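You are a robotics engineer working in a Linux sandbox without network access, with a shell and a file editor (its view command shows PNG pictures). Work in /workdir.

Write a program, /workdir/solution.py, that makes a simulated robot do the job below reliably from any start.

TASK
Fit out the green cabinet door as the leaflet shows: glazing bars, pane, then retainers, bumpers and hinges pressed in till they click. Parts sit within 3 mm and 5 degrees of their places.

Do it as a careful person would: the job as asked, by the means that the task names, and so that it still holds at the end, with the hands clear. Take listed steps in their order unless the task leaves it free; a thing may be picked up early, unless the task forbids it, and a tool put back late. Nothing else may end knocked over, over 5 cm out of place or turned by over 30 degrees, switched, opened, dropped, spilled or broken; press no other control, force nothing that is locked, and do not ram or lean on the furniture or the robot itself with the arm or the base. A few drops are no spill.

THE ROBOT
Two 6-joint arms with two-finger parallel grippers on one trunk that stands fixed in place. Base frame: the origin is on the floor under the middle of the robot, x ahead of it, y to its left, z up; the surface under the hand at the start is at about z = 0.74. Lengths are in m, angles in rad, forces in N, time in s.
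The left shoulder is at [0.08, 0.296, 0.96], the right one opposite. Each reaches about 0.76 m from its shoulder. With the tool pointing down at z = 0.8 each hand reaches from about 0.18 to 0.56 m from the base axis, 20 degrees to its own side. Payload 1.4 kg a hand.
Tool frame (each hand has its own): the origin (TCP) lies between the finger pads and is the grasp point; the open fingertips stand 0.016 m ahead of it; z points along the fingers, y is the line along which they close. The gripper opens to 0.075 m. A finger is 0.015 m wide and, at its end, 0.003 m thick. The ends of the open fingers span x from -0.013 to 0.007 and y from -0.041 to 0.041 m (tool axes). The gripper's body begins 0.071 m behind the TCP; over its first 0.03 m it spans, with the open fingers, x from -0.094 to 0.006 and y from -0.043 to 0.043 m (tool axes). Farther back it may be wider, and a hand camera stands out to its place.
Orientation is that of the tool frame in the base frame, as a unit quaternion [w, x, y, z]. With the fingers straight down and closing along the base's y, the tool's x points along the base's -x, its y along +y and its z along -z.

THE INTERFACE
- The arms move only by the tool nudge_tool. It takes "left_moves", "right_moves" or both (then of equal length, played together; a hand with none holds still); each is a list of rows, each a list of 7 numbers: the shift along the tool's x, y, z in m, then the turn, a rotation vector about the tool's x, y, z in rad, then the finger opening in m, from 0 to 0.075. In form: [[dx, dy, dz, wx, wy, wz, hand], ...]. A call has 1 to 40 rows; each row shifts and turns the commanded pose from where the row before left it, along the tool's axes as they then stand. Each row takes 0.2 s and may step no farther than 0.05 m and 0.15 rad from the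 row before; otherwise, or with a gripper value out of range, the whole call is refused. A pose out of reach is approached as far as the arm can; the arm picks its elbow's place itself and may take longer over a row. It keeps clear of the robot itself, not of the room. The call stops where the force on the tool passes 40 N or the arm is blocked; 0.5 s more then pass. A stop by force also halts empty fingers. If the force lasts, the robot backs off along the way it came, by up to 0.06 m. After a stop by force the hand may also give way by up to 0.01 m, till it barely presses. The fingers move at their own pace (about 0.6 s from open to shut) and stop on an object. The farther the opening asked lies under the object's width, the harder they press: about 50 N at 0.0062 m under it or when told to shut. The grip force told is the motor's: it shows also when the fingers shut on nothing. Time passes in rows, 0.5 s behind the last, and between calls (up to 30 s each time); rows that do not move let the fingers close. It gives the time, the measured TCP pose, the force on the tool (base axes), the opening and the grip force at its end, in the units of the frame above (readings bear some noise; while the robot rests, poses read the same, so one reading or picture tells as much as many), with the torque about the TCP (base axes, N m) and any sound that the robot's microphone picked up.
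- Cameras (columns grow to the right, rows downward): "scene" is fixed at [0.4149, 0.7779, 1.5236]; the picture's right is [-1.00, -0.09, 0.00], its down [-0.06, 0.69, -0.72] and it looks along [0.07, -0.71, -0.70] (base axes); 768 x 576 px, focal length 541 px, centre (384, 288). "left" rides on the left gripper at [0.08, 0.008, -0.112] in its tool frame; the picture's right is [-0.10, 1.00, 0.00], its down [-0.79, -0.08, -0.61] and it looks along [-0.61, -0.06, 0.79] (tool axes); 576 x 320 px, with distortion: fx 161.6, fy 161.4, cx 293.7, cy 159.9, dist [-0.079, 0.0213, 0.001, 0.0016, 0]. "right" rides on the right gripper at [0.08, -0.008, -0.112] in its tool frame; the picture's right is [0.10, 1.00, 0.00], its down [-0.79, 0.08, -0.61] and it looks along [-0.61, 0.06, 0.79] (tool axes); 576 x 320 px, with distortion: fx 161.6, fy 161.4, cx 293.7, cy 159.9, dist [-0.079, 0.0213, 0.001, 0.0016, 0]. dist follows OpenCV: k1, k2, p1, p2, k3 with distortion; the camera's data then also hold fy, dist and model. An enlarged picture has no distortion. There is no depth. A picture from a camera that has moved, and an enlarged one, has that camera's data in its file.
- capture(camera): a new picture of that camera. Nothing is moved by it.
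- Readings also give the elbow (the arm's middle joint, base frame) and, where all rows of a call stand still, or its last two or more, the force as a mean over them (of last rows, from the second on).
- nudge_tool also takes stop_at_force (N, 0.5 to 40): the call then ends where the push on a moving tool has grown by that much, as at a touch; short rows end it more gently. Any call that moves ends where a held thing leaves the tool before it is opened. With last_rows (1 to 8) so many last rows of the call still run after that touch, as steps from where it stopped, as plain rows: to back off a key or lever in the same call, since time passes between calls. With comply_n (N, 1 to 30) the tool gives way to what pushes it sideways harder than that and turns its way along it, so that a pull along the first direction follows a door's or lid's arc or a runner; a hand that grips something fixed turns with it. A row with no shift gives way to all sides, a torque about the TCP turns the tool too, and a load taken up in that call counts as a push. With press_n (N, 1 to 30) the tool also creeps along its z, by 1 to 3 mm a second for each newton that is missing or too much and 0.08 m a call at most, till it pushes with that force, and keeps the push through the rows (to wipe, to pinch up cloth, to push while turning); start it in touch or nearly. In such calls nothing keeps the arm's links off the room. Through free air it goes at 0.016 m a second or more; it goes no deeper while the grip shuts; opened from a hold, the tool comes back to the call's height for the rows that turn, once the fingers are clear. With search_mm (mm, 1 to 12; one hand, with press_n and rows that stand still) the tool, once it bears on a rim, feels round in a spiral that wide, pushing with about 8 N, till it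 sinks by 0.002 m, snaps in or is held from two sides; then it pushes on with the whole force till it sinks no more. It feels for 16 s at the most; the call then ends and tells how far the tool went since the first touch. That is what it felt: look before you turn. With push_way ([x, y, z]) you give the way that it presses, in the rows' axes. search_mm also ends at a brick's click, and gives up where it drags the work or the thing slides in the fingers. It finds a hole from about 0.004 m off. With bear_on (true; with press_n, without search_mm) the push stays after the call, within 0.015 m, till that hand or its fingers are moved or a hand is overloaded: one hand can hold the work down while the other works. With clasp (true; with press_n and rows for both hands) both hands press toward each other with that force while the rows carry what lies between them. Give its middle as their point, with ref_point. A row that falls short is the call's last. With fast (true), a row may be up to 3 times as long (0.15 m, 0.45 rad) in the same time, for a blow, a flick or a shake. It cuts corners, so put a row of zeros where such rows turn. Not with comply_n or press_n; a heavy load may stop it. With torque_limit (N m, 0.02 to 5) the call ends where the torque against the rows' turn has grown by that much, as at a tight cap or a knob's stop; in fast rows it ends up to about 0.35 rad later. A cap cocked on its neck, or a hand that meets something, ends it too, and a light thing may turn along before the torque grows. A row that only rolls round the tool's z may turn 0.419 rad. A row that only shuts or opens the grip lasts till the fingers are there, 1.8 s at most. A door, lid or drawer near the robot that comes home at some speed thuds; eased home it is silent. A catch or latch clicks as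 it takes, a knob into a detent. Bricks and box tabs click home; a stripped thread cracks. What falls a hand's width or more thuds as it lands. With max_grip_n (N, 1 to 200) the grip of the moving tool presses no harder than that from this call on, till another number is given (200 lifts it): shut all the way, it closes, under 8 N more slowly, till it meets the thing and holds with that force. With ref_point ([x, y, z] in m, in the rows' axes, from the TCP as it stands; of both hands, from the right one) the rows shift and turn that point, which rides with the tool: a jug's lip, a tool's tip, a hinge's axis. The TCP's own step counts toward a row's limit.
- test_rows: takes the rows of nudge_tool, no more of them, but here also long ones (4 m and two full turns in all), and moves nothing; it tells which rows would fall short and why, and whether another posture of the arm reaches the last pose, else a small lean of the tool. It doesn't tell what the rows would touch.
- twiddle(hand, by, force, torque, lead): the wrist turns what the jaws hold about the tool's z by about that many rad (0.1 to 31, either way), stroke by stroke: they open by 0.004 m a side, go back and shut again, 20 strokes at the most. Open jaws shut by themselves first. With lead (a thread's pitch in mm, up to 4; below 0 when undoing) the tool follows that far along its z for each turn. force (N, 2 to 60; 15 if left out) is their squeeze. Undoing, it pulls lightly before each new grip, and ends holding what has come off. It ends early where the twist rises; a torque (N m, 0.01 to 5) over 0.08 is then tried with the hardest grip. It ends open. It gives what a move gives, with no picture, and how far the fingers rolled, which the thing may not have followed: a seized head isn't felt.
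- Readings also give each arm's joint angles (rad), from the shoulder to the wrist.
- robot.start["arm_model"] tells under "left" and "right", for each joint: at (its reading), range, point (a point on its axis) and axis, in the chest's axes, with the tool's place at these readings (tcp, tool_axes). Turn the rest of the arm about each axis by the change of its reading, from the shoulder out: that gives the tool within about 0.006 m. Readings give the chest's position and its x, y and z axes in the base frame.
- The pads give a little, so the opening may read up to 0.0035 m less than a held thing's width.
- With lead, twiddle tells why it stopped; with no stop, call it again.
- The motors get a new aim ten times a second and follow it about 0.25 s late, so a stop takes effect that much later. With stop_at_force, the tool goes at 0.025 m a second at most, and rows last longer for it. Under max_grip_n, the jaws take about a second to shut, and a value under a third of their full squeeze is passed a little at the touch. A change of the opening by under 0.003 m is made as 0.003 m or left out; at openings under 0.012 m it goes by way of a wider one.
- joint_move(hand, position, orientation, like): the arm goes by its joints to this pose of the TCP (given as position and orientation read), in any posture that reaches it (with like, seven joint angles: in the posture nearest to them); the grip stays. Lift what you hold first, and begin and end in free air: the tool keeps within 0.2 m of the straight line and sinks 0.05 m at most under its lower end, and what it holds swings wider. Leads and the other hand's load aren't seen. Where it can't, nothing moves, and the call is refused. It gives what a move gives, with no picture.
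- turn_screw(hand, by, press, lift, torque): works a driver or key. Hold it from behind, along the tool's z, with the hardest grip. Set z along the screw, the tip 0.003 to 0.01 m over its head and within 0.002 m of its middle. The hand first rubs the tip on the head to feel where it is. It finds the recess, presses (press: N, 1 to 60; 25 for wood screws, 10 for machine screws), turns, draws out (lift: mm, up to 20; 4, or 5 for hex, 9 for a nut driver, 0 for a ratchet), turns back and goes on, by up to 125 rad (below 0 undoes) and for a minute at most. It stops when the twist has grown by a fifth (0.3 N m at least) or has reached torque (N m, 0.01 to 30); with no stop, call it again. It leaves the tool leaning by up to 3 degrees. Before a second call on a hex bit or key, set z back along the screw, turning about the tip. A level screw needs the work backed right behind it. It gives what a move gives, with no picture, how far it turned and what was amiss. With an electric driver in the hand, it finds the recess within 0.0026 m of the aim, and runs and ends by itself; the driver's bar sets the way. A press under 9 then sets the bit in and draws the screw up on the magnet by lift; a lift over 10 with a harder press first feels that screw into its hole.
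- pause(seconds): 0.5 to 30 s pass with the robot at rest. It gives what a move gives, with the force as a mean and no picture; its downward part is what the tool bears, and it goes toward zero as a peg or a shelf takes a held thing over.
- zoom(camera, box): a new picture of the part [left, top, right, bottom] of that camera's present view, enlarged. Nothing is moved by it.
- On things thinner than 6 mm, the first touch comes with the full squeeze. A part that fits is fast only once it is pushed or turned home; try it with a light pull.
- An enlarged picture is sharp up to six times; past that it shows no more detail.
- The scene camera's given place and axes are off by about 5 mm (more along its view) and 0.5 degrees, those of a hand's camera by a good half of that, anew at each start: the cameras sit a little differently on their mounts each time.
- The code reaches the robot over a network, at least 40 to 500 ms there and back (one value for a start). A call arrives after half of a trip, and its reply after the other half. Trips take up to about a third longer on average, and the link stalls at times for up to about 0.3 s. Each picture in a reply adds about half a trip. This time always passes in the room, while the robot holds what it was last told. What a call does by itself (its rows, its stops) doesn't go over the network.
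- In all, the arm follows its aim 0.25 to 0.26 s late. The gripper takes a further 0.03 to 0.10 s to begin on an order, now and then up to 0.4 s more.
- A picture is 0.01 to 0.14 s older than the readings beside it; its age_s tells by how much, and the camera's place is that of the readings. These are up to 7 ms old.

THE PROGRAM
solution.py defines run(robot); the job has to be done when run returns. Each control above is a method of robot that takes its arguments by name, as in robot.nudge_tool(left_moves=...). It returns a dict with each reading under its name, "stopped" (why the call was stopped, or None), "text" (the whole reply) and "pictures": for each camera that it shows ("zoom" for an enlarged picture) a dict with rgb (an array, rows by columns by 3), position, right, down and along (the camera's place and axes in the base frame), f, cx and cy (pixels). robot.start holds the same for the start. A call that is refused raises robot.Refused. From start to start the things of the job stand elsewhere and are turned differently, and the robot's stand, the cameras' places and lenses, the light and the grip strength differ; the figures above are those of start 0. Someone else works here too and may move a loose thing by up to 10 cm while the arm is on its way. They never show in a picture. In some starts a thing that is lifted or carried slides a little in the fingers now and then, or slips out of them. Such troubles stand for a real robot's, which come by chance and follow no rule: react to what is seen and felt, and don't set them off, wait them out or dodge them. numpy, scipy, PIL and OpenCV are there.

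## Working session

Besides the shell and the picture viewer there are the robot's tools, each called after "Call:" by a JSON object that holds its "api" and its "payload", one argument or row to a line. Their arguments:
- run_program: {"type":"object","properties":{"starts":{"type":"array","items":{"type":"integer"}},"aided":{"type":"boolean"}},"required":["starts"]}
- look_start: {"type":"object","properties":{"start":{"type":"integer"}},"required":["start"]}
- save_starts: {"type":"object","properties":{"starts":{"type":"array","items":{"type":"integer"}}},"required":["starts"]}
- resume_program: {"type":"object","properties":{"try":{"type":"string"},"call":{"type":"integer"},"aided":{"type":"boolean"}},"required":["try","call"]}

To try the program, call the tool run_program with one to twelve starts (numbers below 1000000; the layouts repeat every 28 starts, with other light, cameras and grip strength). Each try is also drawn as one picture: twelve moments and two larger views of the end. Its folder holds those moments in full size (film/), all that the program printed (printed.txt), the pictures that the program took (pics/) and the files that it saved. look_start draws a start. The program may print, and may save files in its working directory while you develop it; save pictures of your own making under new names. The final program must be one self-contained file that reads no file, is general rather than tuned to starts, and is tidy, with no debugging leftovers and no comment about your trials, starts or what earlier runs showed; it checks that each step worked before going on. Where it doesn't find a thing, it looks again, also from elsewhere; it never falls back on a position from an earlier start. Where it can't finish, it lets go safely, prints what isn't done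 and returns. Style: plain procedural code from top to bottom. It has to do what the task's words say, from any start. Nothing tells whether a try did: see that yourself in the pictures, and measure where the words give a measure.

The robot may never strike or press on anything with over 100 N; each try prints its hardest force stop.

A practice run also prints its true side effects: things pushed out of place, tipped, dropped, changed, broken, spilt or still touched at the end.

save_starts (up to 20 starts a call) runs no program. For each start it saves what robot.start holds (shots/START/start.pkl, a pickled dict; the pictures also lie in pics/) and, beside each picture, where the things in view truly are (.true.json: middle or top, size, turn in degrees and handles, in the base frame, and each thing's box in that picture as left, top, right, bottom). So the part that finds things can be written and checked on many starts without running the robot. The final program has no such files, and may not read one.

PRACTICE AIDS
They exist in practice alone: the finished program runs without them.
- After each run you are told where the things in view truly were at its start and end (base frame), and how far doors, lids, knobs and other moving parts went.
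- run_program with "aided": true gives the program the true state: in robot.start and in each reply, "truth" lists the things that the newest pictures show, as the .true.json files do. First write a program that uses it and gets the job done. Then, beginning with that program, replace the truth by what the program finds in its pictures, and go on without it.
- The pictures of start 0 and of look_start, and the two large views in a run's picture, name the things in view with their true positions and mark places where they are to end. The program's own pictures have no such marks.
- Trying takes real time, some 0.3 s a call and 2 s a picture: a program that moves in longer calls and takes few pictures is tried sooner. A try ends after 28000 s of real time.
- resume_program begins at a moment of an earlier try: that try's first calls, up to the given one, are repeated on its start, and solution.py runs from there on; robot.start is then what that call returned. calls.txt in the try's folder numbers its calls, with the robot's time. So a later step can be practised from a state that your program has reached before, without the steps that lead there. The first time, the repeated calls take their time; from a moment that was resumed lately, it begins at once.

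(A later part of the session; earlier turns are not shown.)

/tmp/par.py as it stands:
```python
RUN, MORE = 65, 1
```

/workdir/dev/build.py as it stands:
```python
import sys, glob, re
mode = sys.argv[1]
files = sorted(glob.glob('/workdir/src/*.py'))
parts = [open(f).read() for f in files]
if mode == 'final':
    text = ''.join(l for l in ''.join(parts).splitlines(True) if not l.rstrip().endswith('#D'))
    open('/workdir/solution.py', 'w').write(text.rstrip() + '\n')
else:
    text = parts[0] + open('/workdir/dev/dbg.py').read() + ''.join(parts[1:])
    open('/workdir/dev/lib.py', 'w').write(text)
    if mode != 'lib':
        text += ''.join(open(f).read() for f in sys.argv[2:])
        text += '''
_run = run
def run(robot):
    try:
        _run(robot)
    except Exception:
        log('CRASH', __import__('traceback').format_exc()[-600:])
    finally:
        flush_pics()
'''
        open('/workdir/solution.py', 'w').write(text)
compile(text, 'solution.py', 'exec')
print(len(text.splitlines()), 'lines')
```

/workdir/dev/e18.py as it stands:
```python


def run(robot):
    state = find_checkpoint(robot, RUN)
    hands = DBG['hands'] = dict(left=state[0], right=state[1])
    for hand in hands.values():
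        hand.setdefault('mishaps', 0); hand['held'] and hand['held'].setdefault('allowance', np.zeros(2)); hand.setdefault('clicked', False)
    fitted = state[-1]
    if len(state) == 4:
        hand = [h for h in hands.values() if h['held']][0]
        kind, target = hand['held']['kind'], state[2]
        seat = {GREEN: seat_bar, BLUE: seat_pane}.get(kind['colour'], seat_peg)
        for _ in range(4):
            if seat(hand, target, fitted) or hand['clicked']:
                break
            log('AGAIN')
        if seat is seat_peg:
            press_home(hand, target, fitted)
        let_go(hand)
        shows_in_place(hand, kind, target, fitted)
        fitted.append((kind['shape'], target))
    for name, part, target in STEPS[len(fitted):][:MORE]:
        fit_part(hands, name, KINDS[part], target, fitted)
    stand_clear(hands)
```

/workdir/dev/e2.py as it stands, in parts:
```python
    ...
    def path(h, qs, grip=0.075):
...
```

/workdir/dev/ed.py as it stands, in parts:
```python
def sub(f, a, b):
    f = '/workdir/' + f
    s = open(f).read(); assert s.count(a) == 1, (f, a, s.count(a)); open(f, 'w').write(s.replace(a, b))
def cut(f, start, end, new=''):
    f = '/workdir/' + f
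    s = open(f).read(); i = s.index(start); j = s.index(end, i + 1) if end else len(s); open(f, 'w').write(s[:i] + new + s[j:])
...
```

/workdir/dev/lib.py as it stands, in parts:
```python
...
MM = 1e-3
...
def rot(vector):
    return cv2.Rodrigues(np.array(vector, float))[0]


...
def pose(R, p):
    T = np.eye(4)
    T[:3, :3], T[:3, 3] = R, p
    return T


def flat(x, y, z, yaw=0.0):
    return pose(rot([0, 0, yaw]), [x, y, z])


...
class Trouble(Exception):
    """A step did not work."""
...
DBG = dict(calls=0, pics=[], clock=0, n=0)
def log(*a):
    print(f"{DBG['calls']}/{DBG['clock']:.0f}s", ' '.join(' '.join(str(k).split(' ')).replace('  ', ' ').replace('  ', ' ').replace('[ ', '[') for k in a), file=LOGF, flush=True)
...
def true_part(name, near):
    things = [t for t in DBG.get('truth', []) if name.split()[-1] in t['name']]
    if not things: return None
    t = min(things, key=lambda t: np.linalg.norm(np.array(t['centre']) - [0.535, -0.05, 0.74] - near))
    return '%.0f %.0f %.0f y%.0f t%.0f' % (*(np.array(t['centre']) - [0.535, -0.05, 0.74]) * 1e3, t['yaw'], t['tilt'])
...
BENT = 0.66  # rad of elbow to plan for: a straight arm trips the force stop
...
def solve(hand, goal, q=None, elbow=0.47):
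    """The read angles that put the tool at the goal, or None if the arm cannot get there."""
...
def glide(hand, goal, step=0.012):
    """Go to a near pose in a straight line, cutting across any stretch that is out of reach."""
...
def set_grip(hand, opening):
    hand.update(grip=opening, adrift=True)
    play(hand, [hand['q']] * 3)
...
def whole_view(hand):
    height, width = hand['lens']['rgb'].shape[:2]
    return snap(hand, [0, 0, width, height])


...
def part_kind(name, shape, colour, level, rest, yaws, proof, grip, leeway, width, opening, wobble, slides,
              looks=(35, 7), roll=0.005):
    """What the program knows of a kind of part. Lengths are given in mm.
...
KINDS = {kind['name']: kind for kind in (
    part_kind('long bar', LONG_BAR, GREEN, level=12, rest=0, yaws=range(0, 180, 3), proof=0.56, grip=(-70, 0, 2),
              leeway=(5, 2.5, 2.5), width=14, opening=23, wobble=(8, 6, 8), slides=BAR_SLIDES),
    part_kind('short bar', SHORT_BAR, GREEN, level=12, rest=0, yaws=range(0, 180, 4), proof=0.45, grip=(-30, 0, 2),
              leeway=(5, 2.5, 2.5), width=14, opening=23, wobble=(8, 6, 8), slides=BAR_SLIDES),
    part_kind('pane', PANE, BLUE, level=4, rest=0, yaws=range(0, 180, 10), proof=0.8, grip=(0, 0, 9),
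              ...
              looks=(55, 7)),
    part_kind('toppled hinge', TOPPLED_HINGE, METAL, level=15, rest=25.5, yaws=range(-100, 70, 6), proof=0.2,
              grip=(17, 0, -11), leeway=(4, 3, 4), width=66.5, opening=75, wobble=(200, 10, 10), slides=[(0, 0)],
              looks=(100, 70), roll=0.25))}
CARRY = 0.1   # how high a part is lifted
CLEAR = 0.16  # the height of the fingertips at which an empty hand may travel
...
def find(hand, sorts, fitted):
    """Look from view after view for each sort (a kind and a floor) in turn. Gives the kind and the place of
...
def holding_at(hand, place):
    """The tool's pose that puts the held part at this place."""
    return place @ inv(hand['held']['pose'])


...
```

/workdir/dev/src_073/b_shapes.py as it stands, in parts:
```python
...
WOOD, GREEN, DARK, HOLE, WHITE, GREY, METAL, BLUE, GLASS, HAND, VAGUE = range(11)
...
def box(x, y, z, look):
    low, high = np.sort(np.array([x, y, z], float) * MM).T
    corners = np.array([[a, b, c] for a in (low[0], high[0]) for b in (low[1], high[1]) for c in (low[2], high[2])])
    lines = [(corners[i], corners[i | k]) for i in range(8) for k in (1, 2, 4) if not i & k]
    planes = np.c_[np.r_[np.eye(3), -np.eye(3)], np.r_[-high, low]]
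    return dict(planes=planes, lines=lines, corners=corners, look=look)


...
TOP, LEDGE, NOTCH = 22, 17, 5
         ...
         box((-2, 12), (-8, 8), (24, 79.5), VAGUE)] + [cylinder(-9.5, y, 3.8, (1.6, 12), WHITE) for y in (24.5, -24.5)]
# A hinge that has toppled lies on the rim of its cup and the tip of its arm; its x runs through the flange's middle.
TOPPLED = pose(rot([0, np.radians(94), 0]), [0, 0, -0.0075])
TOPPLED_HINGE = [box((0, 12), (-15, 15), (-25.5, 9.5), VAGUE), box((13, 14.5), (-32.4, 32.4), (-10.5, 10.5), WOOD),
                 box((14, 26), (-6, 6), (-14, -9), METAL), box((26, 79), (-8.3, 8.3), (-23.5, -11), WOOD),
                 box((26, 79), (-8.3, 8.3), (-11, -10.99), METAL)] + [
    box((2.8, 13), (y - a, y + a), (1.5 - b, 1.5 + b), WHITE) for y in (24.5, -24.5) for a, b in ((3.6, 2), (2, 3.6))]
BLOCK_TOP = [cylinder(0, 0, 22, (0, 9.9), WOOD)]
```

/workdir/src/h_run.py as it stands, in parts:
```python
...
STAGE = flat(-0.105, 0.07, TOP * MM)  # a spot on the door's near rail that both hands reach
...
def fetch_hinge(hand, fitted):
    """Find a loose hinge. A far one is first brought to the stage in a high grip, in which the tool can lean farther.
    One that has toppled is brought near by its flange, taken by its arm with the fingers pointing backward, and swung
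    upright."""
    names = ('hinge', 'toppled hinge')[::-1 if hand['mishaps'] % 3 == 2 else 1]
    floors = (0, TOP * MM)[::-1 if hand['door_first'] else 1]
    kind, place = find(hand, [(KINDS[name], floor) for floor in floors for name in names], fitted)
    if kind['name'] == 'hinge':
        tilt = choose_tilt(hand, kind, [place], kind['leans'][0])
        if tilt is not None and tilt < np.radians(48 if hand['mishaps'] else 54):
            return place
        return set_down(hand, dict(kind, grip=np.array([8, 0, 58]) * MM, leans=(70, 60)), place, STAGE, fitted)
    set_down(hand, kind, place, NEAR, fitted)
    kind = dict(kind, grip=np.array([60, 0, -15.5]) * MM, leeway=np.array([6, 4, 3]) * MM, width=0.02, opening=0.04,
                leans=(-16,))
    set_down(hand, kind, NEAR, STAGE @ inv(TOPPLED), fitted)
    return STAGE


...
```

```bash
cd /workdir; diff -r dev/src_073 src; ls dev/e3*.py; cat dev/sum.sh dev/res.sh; cat dev/e33.py dev/e34.py 2>/dev/null | head -60
```

```text
diff -r dev/src_073/c_arm.py src/c_arm.py
29c29
<                 held=None, adrift=False, mishaps=0, dropped=False, wary=False)
---
>                 held=None, adrift=False, mishaps=0, door_first=False, wary=False)
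171c171
<                 hand.update(held=None, dropped=True)
---
>                 hand.update(held=None, door_first=True)
diff -r dev/src_073/h_run.py src/h_run.py
21a22,24
>     if between(spot, held_pose(hand))[2] > 0.015:
>         raise Trouble('the %s did not come down on its spot' % kind['name'])
>     hand['door_first'] = over_door(spot)
39c42
<     sorts.insert(0 if hand['dropped'] else len(sorts), (kind, 0.018))
---
>     sorts.insert(0 if hand['door_first'] else len(sorts), (kind, 0.018))
59c62,63
<     kind, place = find(hand, [(KINDS[name], floor) for floor in (0, TOP * MM) for name in names], fitted)
---
>     floors = (0, TOP * MM)[::-1 if hand['door_first'] else 1]
>     kind, place = find(hand, [(KINDS[name], floor) for floor in floors for name in names], fitted)
118c122
<         hand.update(clicked=False, dropped=False, mishaps=0)
---
>         hand.update(clicked=False, door_first=False, mishaps=0)
dev/e3.py
dev/e30.py
dev/e31.py
dev/e32.py
dev/e33.py
dev/e34.py
dev/e35.py
#!/bin/bash
# usage: sum.sh RUN [pattern]
for d in $(ls -d /workdir/runs/$(printf %03d $1)_* | sort -V); do echo "== $(basename $d) $(tail -1 $d/log.txt | cut -d' ' -f1)"; grep "${2:-DONE\|TROUBLE\|AGAIN\|CRASH\|SLID\|Error\|!! [^N]}" $d/log.txt | cut -c1-${3:-130}; done
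#!/bin/bash
# usage: res.sh RUN MORE   -> solution.py that resumes from a checkpoint of RUN and does MORE further steps
echo "RUN, MORE = $1, $2" > /tmp/par.py; cd /workdir; python3 dev/build.py dev dev/e18.py /tmp/par.py

def drop(hand, place):
    travel(hand, drawn_in(hand, holding_at(hand, place)))
    opening = hand['held']['kind']['opening']; hand['held'] = None
    set_grip(hand, opening); hand['robot'].pause(seconds=1.0); DBG['calls'] += 1
    rise(hand, 0.04)
def run(robot):
    hands = DBG['hands'] = {name: make_hand(robot, name) for name in ('left', 'right')}
    rng = np.random.default_rng(int(abs(robot.start['left_position'][0] * robot.start['right_position'][1]) * 1e9))
    fitted = []
    hand = take_turn(hands, 'left')
    get_bearings(hand)
    which = rng.integers(3)
    for name, part, target in STEPS[:which]:
        fit_part(hands, name, KINDS[part], target, fitted)
    name, part, target = STEPS[which]; kind = KINDS[part]; target = facing(hand, kind, target)
    stand_clear(hands)
    home = fetch(hand, kind, target, fitted)
    pick(hand, kind, home, target, fitted)
    u = rng.uniform(0.3, 1)
    p = home[:3, 3] * (1 - u) + u * target[:3, 3] + rng.normal(size=3) * 0.008
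    drop(hand, flat(p[0], p[1], CARRY, yaw_of(home) * (1 - u) + u * yaw_of(target) + rng.normal() * 0.1) @ pose(rot([0, 0.2, 0]), [0, 0, 0]))
    stand_clear(hands)
    checkpoint('dropped', hands['left'], hands['right'], fitted)
    for view in SURVEY_VIEWS + ((0.4, 0.1, 0.97, -25, 10), (0.45, 0.05, 0.97, -25, 15)):
        travel(hand, from_base(hand, *view))
        pic = snap(hand, [144, 0, 432, 160])
        log('VIEW', pic['n'], part, [t for t in DBG['truth'] if part.split()[0] in t['name']] and [true_part('bar', np.array(t['centre']) - [0.535, -0.05, 0.74]) for t in DBG['truth'] if part.split()[0] in t['name']])

def drop(hand, place):
    travel(hand, drawn_in(hand, holding_at(hand, place)))
    opening = hand['held']['kind']['opening']; hand['held'] = None
    set_grip(hand, opening); hand['robot'].pause(seconds=1.0); DBG['calls'] += 1
    rise(hand, 0.04)
def run(robot):
    global fetch
    hands = DBG['hands'] = {name: make_hand(robot, name) for name in ('left', 'right')}
    rng = np.random.default_rng(int(abs(robot.start['left_position'][0] * robot.start['right_position'][1]) * 1e9))
    fitted = []
    hand = take_turn(hands, 'left')
    get_bearings(hand)
    which = rng.integers(3)
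    for name, part, target in STEPS[:which]:
        fit_part(hands, name, KINDS[part], target, fitted)
    name, part, target = STEPS[which]; kind = KINDS[part]; target = facing(hand, kind, target)
    stand_clear(hands)
    home = fetch(hand, kind, target, fitted)
    pick(hand, kind, home, target, fitted)
    u = rng.uniform(0.3, 1)
    p = home[:3, 3] * (1 - u) + u * target[:3, 3] + rng.normal(size=3) * 0.008
    drop(hand, flat(p[0], p[1], CARRY, yaw_of(home) * (1 - u) + u * yaw_of(target) + rng.normal() * 0.1) @ pose(rot([0, 0.2, 0]), [0, 0, 0]))
    stand_clear(hands)
    checkpoint('dropped', hands['left'], hands['right'], fitted)
    log('DROPPED', part)
    hand.update(wary=True)
    _fetch = fetch
    def fetch(h, *a):
        if len(fitted) == which: h['dropped'] = True
        return _fetch(h, *a)
    for name, part, target in STEPS[which:max(which + 1, 3 * (which > 0))]:
```

```bash
cd /workdir/dev; PYTHONPATH=. python3 - <<'E'
from ed import *
cut(B,"# A hinge that has toppled lies","BLOCK_TOP =","""# A hinge that has toppled lies on the rim of its cup and the tip of its arm; its x runs through the flange's middle.
TOPPLED = pose(rot([0, np.radians(94), 0]), [0, 0, -0.0075])
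""")
s=open(B).read()
s=s.rstrip('\n')+'''


def toppled_shape(flange, side, back):
    """A toppled hinge. Its bright faces mirror what it lies on, so their looks are given."""
    dowels = [box((2.8, 13), (y - a, y + a), (1.5 - b, 1.5 + b), WHITE)
              for y in (24.5, -24.5) for a, b in ((3.6, 2), (2, 3.6))]
    return dowels + [box((0, 12), (-15, 15), (-25.5, 9.5), VAGUE), box((14, 26), (-6, 6), (-14, -9), back),
                     box((13, 14.5), (-32.4, 32.4), (-10.5, 10.5), flange),
                     box((26, 79), (-8.3, 8.3), (-23.5, -11), side), box((26, 79), (-8.3, 8.3), (-11, -10.99), back)]


'''
open(B,'w').write(s)
sub(F,"""    part_kind('toppled hinge', TOPPLED_HINGE, METAL, level=15, rest=25.5, yaws=range(-100, 70, 6), proof=0.2,
              grip=(17, 0, -11), leeway=(4, 3, 4), width=66.5, opening=75, wobble=(200, 10, 10), slides=[(0, 0)],
              looks=(100, 70), roll=0.25))}
""","""    part_kind('toppled hinge', toppled_shape(WOOD, WOOD, METAL), METAL, level=15, rest=25.5, yaws=range(-100, 70, 6),
              proof=0.2, grip=(17, 0, -11), leeway=(4, 3, 4), width=66.5, opening=75, wobble=(200, 10, 10),
              slides=[(0, 0)], looks=(100, 70), roll=0.25))}
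TOPPLED_ON_DOOR = dict(KINDS['toppled hinge'], shape=toppled_shape(GLASS, HOLE, GLASS), colour=WHITE, level=0.029)
""")
cut(H,"    names = ('hinge', 'toppled hinge')","    if kind['name'] == 'hinge':\n        tilt","""    upright, toppled, order = KINDS['hinge'], KINDS['toppled hinge'], -1 if hand['mishaps'] % 3 == 2 else 1
    on_table = [(upright, 0), (toppled, 0)][::order]
    on_door = [(upright, TOP * MM), (TOPPLED_ON_DOOR, TOP * MM)][::order]
    kind, place = find(hand, on_door + on_table if hand['door_first'] else on_table + on_door, fitted)
""")
sub(H,"""    kind = dict(kind, grip=np.array([60, 0, -15.5]) * MM, leeway=np.array([6, 4, 3]) * MM, width=0.02, opening=0.04,
                leans=(-16,))""","""    kind = dict(toppled, grip=np.array([60, 0, -15.5]) * MM, leeway=np.array([6, 4, 3]) * MM, width=0.02, opening=0.04,
                leans=(-16,))""")
E
cat ed.py; tail -22 ../src/b_shapes.py; sed -n 56,76p ../src/h_run.py
cat > e36.py <<'E'

_carry, _land = carry, land
def carry(hand, target):
    if hand['name'] == 'right' and hand['held']['kind']['name'] == 'hinge' and not DBG.get('did'):
        DBG['did'] = True
        raise Trouble('test put back')
    _carry(hand, target)
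def land(hand, place, *a):
    if hand['name'] == 'left' and place is STAGE and not DBG.get('tried'):
        DBG['tried'] = True
        rng = np.random.default_rng(int(abs(hand['q'][0]) * 1e9))
        if rng.uniform() < 0.8:
            DBG['did'] = True
            spot = flat(-0.085 + rng.normal() * 0.012, 0.07 + rng.normal() * 0.012, 0.065, -0.15 + rng.normal() * 0.2)
            for pitch in (0.55, 0.45, 0.35):
                goal = holding_at(hand, spot @ pose(rot([rng.normal() * 0.05, pitch, 0]), [0, 0, 0]))
                if solve(hand, goal, elbow=BENT) is not None: break
            glide(hand, goal)
            hand.update(held=None, door_first=True); set_grip(hand, 0.04); hand['robot'].pause(seconds=1.0); DBG['calls'] += 1
            whole_view(hand); log('DROPPED', pitch, true_part('hinge', STAGE[:3, 3]))
            raise Trouble('test drop')
    _land(hand, place, *a)
E
cd ..; python3 dev/build.py dev dev/e36.py
```

```text
def sub(f, a, b):
    f = '/workdir/' + f
    s = open(f).read(); assert s.count(a) == 1, (f, a, s.count(a)); open(f, 'w').write(s.replace(a, b))
def cut(f, start, end, new=''):
    f = '/workdir/' + f
    s = open(f).read(); i = s.index(start); j = s.index(end, i + 1) if end else len(s); open(f, 'w').write(s[:i] + new + s[j:])
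B,C,D,E,F,G,H=['src/%s.py'%n for n in ('b_shapes','c_arm','d_see','e_look','f_pick','g_fit','h_run')]
    return shape


DOOR = door_shape()
BAR = (-6.85, 6.85)  # what shows of a bar's width between its bevels
LONG_BAR = [box((-128, 128), BAR, (0, 6), GREEN)] + [
    box(x, BAR, (1.5, 12), GREEN) for x in ((-129.5, -48.6), (-33.4, 33.4), (48.6, 129.5))]
SHORT_BAR = [box((-79.5, 79.5), BAR, (6, 12), GREEN)] + [
    box((s * 7.6, s * x), BAR, (z, 12), GREEN) for s in (1, -1) for x, z in ((78, 0), (79.5, 1.5))]
PANE = [box((-129, 129), (-79, 79), (0, 4), GLASS), box((-24, 24), (-30, 30), (4.3, 4.31), BLUE),
        box((-24, 24), (-1.5, 1.5), (4, 34), BLUE)]
RETAINER = [cylinder(0, 0, r, z, WHITE) for r, z in (
    (2.1, (0, 10)), (3, (0.9, 10)), (12.4, (10, 12.7)), (7, (10, 23.6)), (6.2, (10, 24.8)))]
BUMPER = [cylinder(0, 0, r, z, GREY) for r, z in ((2.4, (0.6, 11)), (3, (2, 11)), (8, (10.8, 20)), (7.3, (10.8, 21.2)))]
HINGE = [cylinder(0, 0, 17.2, (0, 12), VAGUE), box((-18.9, 2.1), (-32.4, 32.4), (12, 13.5), METAL),
         cylinder(0, 0, 18.2, (12, 13.5), METAL), box((-5, 8), (-6, 6), (13, 26), VAGUE),
         box((-2, 12), (-8, 8), (24, 79.5), VAGUE)] + [cylinder(-9.5, y, 3.8, (1.6, 12), WHITE) for y in (24.5, -24.5)]
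# A hinge that has toppled lies on the rim of its cup and the tip of its arm; its x runs through the flange's middle.
TOPPLED = pose(rot([0, np.radians(94), 0]), [0, 0, -0.0075])
BLOCK_TOP = [cylinder(0, 0, 22, (0, 9.9), WOOD)]



def fetch_hinge(hand, fitted):
    """Find a loose hinge. A far one is first brought to the stage in a high grip, in which the tool can lean farther.
    One that has toppled is brought near by its flange, taken by its arm with the fingers pointing backward, and swung
    upright."""
    names = ('hinge', 'toppled hinge')[::-1 if hand['mishaps'] % 3 == 2 else 1]
    floors = (0, TOP * MM)[::-1 if hand['door_first'] else 1]
    kind, place = find(hand, [(KINDS[name], floor) for floor in floors for name in names], fitted)
    if kind['name'] == 'hinge':
        tilt = choose_tilt(hand, kind, [place], kind['leans'][0])
        if tilt is not None and tilt < np.radians(48 if hand['mishaps'] else 54):
            return place
        return set_down(hand, dict(kind, grip=np.array([8, 0, 58]) * MM, leans=(70, 60)), place, STAGE, fitted)
    set_down(hand, kind, place, NEAR, fitted)
    kind = dict(kind, grip=np.array([60, 0, -15.5]) * MM, leeway=np.array([6, 4, 3]) * MM, width=0.02, opening=0.04,
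                leans=(-16,))
    set_down(hand, kind, NEAR, STAGE @ inv(TOPPLED), fitted)
    return STAGE


def fetch(hand, kind, target, fitted):
1708 linesTraceback (most recent call last):
  File "<stdin>", line 5, in <module>
FileNotFoundError: [Errno 2] No such file or directory: 'src/b_shapes.py'
```

```bash
cd /workdir; PYTHONPATH=dev python3 - <<'E'
from ed import *
s=open(B).read()
s=s.rstrip('\n')+'''


def toppled_shape(flange, side, back):
    """A toppled hinge. Its bright faces mirror what it lies on, so their looks are given."""
    dowels = [box((2.8, 13), (y - a, y + a), (1.5 - b, 1.5 + b), WHITE)
              for y in (24.5, -24.5) for a, b in ((3.6, 2), (2, 3.6))]
    return dowels + [box((0, 12), (-15, 15), (-25.5, 9.5), VAGUE), box((14, 26), (-6, 6), (-14, -9), back),
                     box((13, 14.5), (-32.4, 32.4), (-10.5, 10.5), flange),
                     box((26, 79), (-8.3, 8.3), (-23.5, -11), side), box((26, 79), (-8.3, 8.3), (-11, -10.99), back)]


'''
open(B,'w').write(s)
sub(F,"""    part_kind('toppled hinge', TOPPLED_HINGE, METAL, level=15, rest=25.5, yaws=range(-100, 70, 6), proof=0.2,
              grip=(17, 0, -11), leeway=(4, 3, 4), width=66.5, opening=75, wobble=(200, 10, 10), slides=[(0, 0)],
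              looks=(100, 70), roll=0.25))}
""","""    part_kind('toppled hinge', toppled_shape(WOOD, WOOD, METAL), METAL, level=15, rest=25.5, yaws=range(-100, 70, 6),
              proof=0.2, grip=(17, 0, -11), leeway=(4, 3, 4), width=66.5, opening=75, wobble=(200, 10, 10),
              slides=[(0, 0)], looks=(100, 70), roll=0.25))}
TOPPLED_ON_DOOR = dict(KINDS['toppled hinge'], shape=toppled_shape(GLASS, HOLE, GLASS), colour=WHITE, level=0.029)
""")
cut(H,"    names = ('hinge', 'toppled hinge')","    if kind['name'] == 'hinge':\n        tilt","""    upright, toppled, order = KINDS['hinge'], KINDS['toppled hinge'], -1 if hand['mishaps'] % 3 == 2 else 1
    on_table = [(upright, 0), (toppled, 0)][::order]
    on_door = [(upright, TOP * MM), (TOPPLED_ON_DOOR, TOP * MM)][::order]
    kind, place = find(hand, on_door + on_table if hand['door_first'] else on_table + on_door, fitted)
""")
sub(H,"""    kind = dict(kind, grip=np.array([60, 0, -15.5]) * MM, leeway=np.array([6, 4, 3]) * MM, width=0.02, opening=0.04,
                leans=(-16,))""","""    kind = dict(toppled, grip=np.array([60, 0, -15.5]) * MM, leeway=np.array([6, 4, 3]) * MM, width=0.02, opening=0.04,
                leans=(-16,))""")
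E
diff dev/src_073/b_shapes.py src/b_shapes.py; python3 dev/build.py dev dev/e36.py; python3 -c "
import sys; sys.path.insert(0,'dev'); import lib; print(lib.TOPPLED_ON_DOOR['level'])"
```

```text
81,84d80
< TOPPLED_HINGE = [box((0, 12), (-15, 15), (-25.5, 9.5), VAGUE), box((13, 14.5), (-32.4, 32.4), (-10.5, 10.5), WOOD),
<                  box((14, 26), (-6, 6), (-14, -9), METAL), box((26, 79), (-8.3, 8.3), (-23.5, -11), WOOD),
<                  box((26, 79), (-8.3, 8.3), (-11, -10.99), METAL)] + [
<     box((2.8, 13), (y - a, y + a), (1.5 - b, 1.5 + b), WHITE) for y in (24.5, -24.5) for a, b in ((3.6, 2), (2, 3.6))]
85a82,90
> 
> 
> def toppled_shape(flange, side, back):
>     """A toppled hinge. Its bright faces mirror what it lies on, so their looks are given."""
>     dowels = [box((2.8, 13), (y - a, y + a), (1.5 - b, 1.5 + b), WHITE)
>               for y in (24.5, -24.5) for a, b in ((3.6, 2), (2, 3.6))]
>     return dowels + [box((0, 12), (-15, 15), (-25.5, 9.5), VAGUE), box((14, 26), (-6, 6), (-14, -9), back),
>                      box((13, 14.5), (-32.4, 32.4), (-10.5, 10.5), flange),
>                      box((26, 79), (-8.3, 8.3), (-23.5, -11), side), box((26, 79), (-8.3, 8.3), (-11, -10.99), back)]
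1719 lines
0.029
```

Call:
{"api": "run_program", "payload": {
  "starts": [144,145,146,147,148,149],
  "aided": true
}}

```text
start 144: the program ran to its end; ended at 1295 s after 806 calls; force stops 0; side effects: none; picture: runs/074_start144/film.png
truly, at the start (base frame, m): long glazing bar middle [0.538, 0.188, 0.746], turned 1.0 degrees; short glazing bar middle [0.502, 0.253, 0.746], turned -86.0 degrees; short glazing bar middle [0.483, 0.318, 0.746], turned -92.0 degrees; clear pane middle [0.459, -0.384, 0.757], turned 7.0 degrees; glass retainer middle [0.38, 0.435, 0.758], turned -99.0 degrees; glass retainer middle [0.432, 0.427, 0.758], turned -99.0 degrees; glass retainer middle [0.483, 0.419, 0.758], turned -99.0 degrees; glass retainer middle [0.373, 0.388, 0.758], turned -99.0 degrees; stem bumper middle [0.424, 0.38, 0.757], turned -99.0 degrees; stem bumper middle [0.475, 0.371, 0.757], turned -99.0 degrees; cup hinge middle [0.626, 0.266, 0.78], turned -77.0 degrees; cup hinge middle [0.672, 0.382, 0.78], turned -102.0 degrees; green door frame middle [0.535, -0.05, 0.751], turned -90.0 degrees; fittings block middle [0.428, 0.403, 0.748], turned -99.0 degrees
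truly, at the end (base frame, m): long glazing bar middle [0.534, -0.049, 0.751], turned -90.0 degrees; short glazing bar middle [0.535, -0.009, 0.751], turned -90.0 degrees; short glazing bar middle [0.535, -0.09, 0.751], turned -90.0 degrees; clear pane middle [0.534, -0.049, 0.774], turned 90.0 degrees; glass retainer middle [0.621, -0.05, 0.765], turned -151.0 degrees; glass retainer middle [0.535, 0.087, 0.765], turned -141.0 degrees; glass retainer middle [0.447, -0.049, 0.765], turned -156.0 degrees; glass retainer middle [0.534, -0.187, 0.765], turned -162.0 degrees; stem bumper middle [0.429, -0.204, 0.763], turned -166.0 degrees; stem bumper middle [0.43, 0.106, 0.763], turned -137.0 degrees; cup hinge middle [0.461, 0.022, 0.801], turned -92.0 degrees; cup hinge middle [0.378, 0.018, 0.763], turned -92.0 degrees; fittings block middle [0.422, 0.403, 0.748], turned -100.0 degrees
Trying again: test drop.
Trying again: the hinge is no longer where it was.
Trying again: the toppled hinge is not in the fingers.
Trying again: no hinge was found.
Trying again: no hinge was found.
Trying again: no toppled hinge was found.
Trying again: the toppled hinge is not in the fingers.
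Trying again: no hinge was found.
Trying again: no toppled hinge was found.
Stopped: the hinge could not be fitted. Not done: hinge, hinge.

start 145: the program ran to its end; ended at 971 s after 687 calls; force stops 0; side effects: none; picture: runs/074_start145/film.png
truly, at the start (base frame, m): long glazing bar middle [0.462, 0.194, 0.746], turned -3.0 degrees; short glazing bar middle [0.443, 0.243, 0.746], turned -97.0 degrees; short glazing bar middle [0.49, 0.284, 0.746], turned -91.0 degrees; clear pane middle [0.577, -0.405, 0.757], turned -28.0 degrees; glass retainer middle [0.422, 0.384, 0.758], turned -65.0 degrees; glass retainer middle [0.47, 0.406, 0.758], turned -65.0 degrees; glass retainer middle [0.517, 0.428, 0.758], turned -65.0 degrees; glass retainer middle [0.443, 0.341, 0.758], turned -65.0 degrees; stem bumper middle [0.49, 0.363, 0.757], turned -65.0 degrees; stem bumper middle [0.537, 0.385, 0.757], turned -65.0 degrees; cup hinge middle [0.614, 0.26, 0.78], turned -97.0 degrees; cup hinge middle [0.608, 0.401, 0.78], turned -83.0 degrees; green door frame middle [0.535, -0.05, 0.751], turned -90.0 degrees; fittings block middle [0.48, 0.385, 0.748], turned -65.0 degrees
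truly, at the end (base frame, m): long glazing bar middle [0.534, -0.049, 0.751], turned -90.0 degrees; short glazing bar middle [0.534, -0.008, 0.751], turned -90.0 degrees; short glazing bar middle [0.535, -0.09, 0.751], turned -90.0 degrees; clear pane middle [0.534, -0.05, 0.774], turned 90.0 degrees; glass retainer middle [0.535, -0.186, 0.765], turned -124.0 degrees; glass retainer middle [0.535, 0.088, 0.765], turned -104.0 degrees; glass retainer middle [0.448, -0.05, 0.765], turned -121.0 degrees; glass retainer middle [0.622, -0.049, 0.765], turned -103.0 degrees; stem bumper middle [0.43, -0.205, 0.763], turned -126.0 degrees; stem bumper middle [0.43, 0.105, 0.763], turned -102.0 degrees; cup hinge middle [0.642, -0.159, 0.79], turned -90.0 degrees; cup hinge middle [0.642, 0.061, 0.79], turned -89.0 degrees; fittings block middle [0.476, 0.384, 0.748], turned -65.0 degrees
Trying again: test drop.

start 146: the program ran to its end; ended at 1158 s after 723 calls; force stops 0; side effects: none; picture: runs/074_start146/film.png
truly, at the start (base frame, m): long glazing bar middle [0.491, 0.185, 0.746], turned 0.0 degrees; short glazing bar middle [0.485, 0.251, 0.746], turned -93.0 degrees; short glazing bar middle [0.501, 0.3, 0.746], turned -86.0 degrees; clear pane middle [0.536, -0.375, 0.757], turned -15.0 degrees; glass retainer middle [0.401, 0.411, 0.758], turned -80.0 degrees; glass retainer middle [0.452, 0.42, 0.758], turned -80.0 degrees; glass retainer middle [0.503, 0.429, 0.758], turned -80.0 degrees; glass retainer middle [0.41, 0.363, 0.758], turned -80.0 degrees; stem bumper middle [0.461, 0.373, 0.757], turned -80.0 degrees; stem bumper middle [0.512, 0.382, 0.757], turned -80.0 degrees; cup hinge middle [0.699, 0.268,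 0.78], turned -76.0 degrees; cup hinge middle [0.657, 0.357, 0.78], turned -106.0 degrees; fittings block middle [0.457, 0.396, 0.748], turned -80.0 degrees; green door frame middle [0.535, -0.05, 0.751], turned -90.0 degrees
truly, at the end (base frame, m): long glazing bar middle [0.535, -0.049, 0.751], turned -90.0 degrees; short glazing bar middle [0.535, -0.09, 0.751], turned -90.0 degrees; short glazing bar middle [0.535, -0.008, 0.751], turned -90.0 degrees; clear pane middle [0.535, -0.05, 0.774], turned 90.0 degrees; glass retainer middle [0.622, -0.049, 0.765], turned -131.0 degrees; glass retainer middle [0.535, 0.088, 0.765], turned -120.0 degrees; glass retainer middle [0.448, -0.049, 0.765], turned -135.0 degrees; glass retainer middle [0.535, -0.186, 0.765], turned -135.0 degrees; stem bumper middle [0.43, -0.204, 0.763], turned -140.0 degrees; stem bumper middle [0.43, 0.106, 0.763], turned -115.0 degrees; cup hinge middle [0.642, 0.061, 0.79], turned -90.0 degrees; cup hinge middle [0.642, -0.159, 0.79], turned -90.0 degrees; fittings block middle [0.454, 0.395, 0.748], turned -78.0 degrees
Trying again: the long bar is no longer where it was.
Trying again: test put back.

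start 147: the program ran to its end; ended at 1040 s after 650 calls; force stops 0; side effects: none; picture: runs/074_start147/film.png
truly, at the start (base frame, m): long glazing bar middle [0.498, 0.176, 0.746], turned 2.0 degrees; short glazing bar middle [0.507, 0.228, 0.746], turned -77.0 degrees; short glazing bar middle [0.47, 0.292, 0.746], turned -87.0 degrees; clear pane middle [0.654, -0.369, 0.757], turned 16.0 degrees; glass retainer middle [0.351, 0.417, 0.758], turned -101.0 degrees; glass retainer middle [0.402, 0.407, 0.758], turned -101.0 degrees; glass retainer middle [0.453, 0.397, 0.758], turned -101.0 degrees; glass retainer middle [0.342, 0.37, 0.758], turned -101.0 degrees; stem bumper middle [0.393, 0.36, 0.757], turned -101.0 degrees; stem bumper middle [0.444, 0.35, 0.757], turned -101.0 degrees; cup hinge middle [0.684, 0.263, 0.78], turned -68.0 degrees; cup hinge middle [0.681, 0.395, 0.78], turned -78.0 degrees; fittings block middle [0.397, 0.383, 0.748], turned -101.0 degrees; green door frame middle [0.535, -0.05, 0.751], turned -90.0 degrees
truly, at the end (base frame, m): long glazing bar middle [0.535, -0.049, 0.751], turned -90.0 degrees; short glazing bar middle [0.535, -0.009, 0.751], turned -90.0 degrees; short glazing bar middle [0.535, -0.09, 0.751], turned -90.0 degrees; clear pane middle [0.534, -0.05, 0.774], turned 90.0 degrees; glass retainer middle [0.621, -0.049, 0.765], turned -152.0 degrees; glass retainer middle [0.534, 0.088, 0.765], turned -142.0 degrees; glass retainer middle [0.447, -0.049, 0.765], turned -155.0 degrees; glass retainer middle [0.534, -0.186, 0.765], turned -175.0 degrees; stem bumper middle [0.429, -0.204, 0.763], turned -163.0 degrees; stem bumper middle [0.429, 0.106, 0.763], turned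 -134.0 degrees; cup hinge middle [0.642, -0.159, 0.79], turned -90.0 degrees; cup hinge middle [0.642, 0.061, 0.79], turned -90.0 degrees; fittings block middle [0.396, 0.384, 0.748], turned -101.0 degrees
Trying again: test drop.

start 148: the program ran to its end; ended at 1111 s after 807 calls; force stops 0; side effects: none; picture: runs/074_start148/film.png
truly, at the start (base frame, m): long glazing bar middle [0.538, 0.179, 0.746], turned 1.0 degrees; short glazing bar middle [0.498, 0.254, 0.746], turned -86.0 degrees; short glazing bar middle [0.482, 0.306, 0.746], turned -93.0 degrees; clear pane middle [0.536, -0.371, 0.757], turned -12.0 degrees; glass retainer middle [0.459, 0.408, 0.758], turned -90.0 degrees; glass retainer middle [0.511, 0.408, 0.758], turned -90.0 degrees; glass retainer middle [0.563, 0.408, 0.758], turned -90.0 degrees; glass retainer middle [0.459, 0.36, 0.758], turned -90.0 degrees; stem bumper middle [0.511, 0.36, 0.757], turned -90.0 degrees; stem bumper middle [0.563, 0.36, 0.757], turned -90.0 degrees; cup hinge middle [0.669, 0.266, 0.78], turned -112.0 degrees; cup hinge middle [0.626, 0.366, 0.78], turned -101.0 degrees; green door frame middle [0.535, -0.05, 0.751], turned -90.0 degrees; fittings block middle [0.511, 0.384, 0.748], turned -90.0 degrees
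truly, at the end (base frame, m): long glazing bar middle [0.534, -0.049, 0.751], turned -90.0 degrees; short glazing bar middle [0.535, -0.091, 0.751], turned -90.0 degrees; short glazing bar middle [0.534, -0.008, 0.751], turned -90.0 degrees; clear pane middle [0.535, -0.049, 0.774], turned 90.0 degrees; glass retainer middle [0.621, -0.049, 0.765], turned -137.0 degrees; glass retainer middle [0.534, 0.088, 0.765], turned -127.0 degrees; glass retainer middle [0.447, -0.049, 0.765], turned -145.0 degrees; glass retainer middle [0.534, -0.186, 0.765], turned -143.0 degrees; stem bumper middle [0.429, -0.204, 0.763], turned -150.0 degrees; stem bumper middle [0.429, 0.106, 0.763], turned -124.0 degrees; cup hinge middle [0.379, 0.008, 0.763], turned -80.0 degrees; cup hinge middle [0.461, 0.02, 0.801], turned -80.0 degrees; fittings block middle [0.505, 0.384, 0.748], turned -90.0 degrees
Trying again: test drop.
Trying again: the hinge is no longer where it was.
Trying again: no toppled hinge was found.
Trying again: no hinge was found.
Trying again: no hinge was found.
Trying again: the toppled hinge is no longer where it was.
Trying again: no hinge was found.
Trying again: no hinge was found.
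Trying again: no toppled hinge was found.
Stopped: the hinge could not be fitted. Not done: hinge, hinge.

start 149: the program ran to its end; ended at 1176 s after 731 calls; force stops 0; side effects: none; picture: runs/074_start149/film.png
truly, at the start (base frame, m): long glazing bar middle [0.508, 0.186, 0.746], turned -6.0 degrees; short glazing bar middle [0.502, 0.243, 0.746], turned -83.0 degrees; short glazing bar middle [0.505, 0.287, 0.746], turned -90.0 degrees; clear pane middle [0.532, -0.401, 0.757], turned 16.0 degrees; glass retainer middle [0.448, 0.393, 0.758], turned -77.0 degrees; glass retainer middle [0.499, 0.404, 0.758], turned -77.0 degrees; glass retainer middle [0.55, 0.416, 0.758], turned -77.0 degrees; glass retainer middle [0.459, 0.346, 0.758], turned -77.0 degrees; stem bumper middle [0.509, 0.357, 0.757], turned -77.0 degrees; stem bumper middle [0.56, 0.369, 0.757], turned -77.0 degrees; cup hinge middle [0.634, 0.258, 0.78], turned -97.0 degrees; cup hinge middle [0.696, 0.376, 0.78], turned -110.0 degrees; green door frame middle [0.535, -0.05, 0.751], turned -90.0 degrees; fittings block middle [0.504, 0.381, 0.748], turned -77.0 degrees
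truly, at the end (base frame, m): long glazing bar middle [0.534, -0.049, 0.751], turned -90.0 degrees; short glazing bar middle [0.535, -0.009, 0.751], turned -90.0 degrees; short glazing bar middle [0.534, -0.091, 0.751], turned -90.0 degrees; clear pane middle [0.534, -0.05, 0.774], turned 90.0 degrees; glass retainer middle [0.534, -0.186, 0.765], turned -131.0 degrees; glass retainer middle [0.534, 0.088, 0.765], turned -115.0 degrees; glass retainer middle [0.447, -0.049, 0.765], turned -127.0 degrees; glass retainer middle [0.621, -0.049, 0.765], turned -113.0 degrees; stem bumper middle [0.429, -0.204, 0.763], turned -136.0 degrees; stem bumper middle [0.429, 0.106, 0.763], turned -113.0 degrees; cup hinge middle [0.448, 0.03, 0.802], turned -116.0 degrees; cup hinge middle [0.753, 0.324, 0.758], turned -127.0 degrees; fittings block middle [0.501, 0.38, 0.748], turned -78.0 degrees
Trying again: test drop.
Trying again: a part slipped out of the left hand.
Trying again: the toppled hinge is out of reach.
Trying again: the toppled hinge is out of reach.
Trying again: the toppled hinge is out of reach.
Trying again: the toppled hinge is out of reach.
Trying again: the toppled hinge is out of reach.
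Trying again: the toppled hinge is out of reach.
Trying again: the toppled hinge is out of reach.
Trying again: the toppled hinge is out of reach.
Stopped: the hinge could not be fitted. Not done: hinge, hinge.
```

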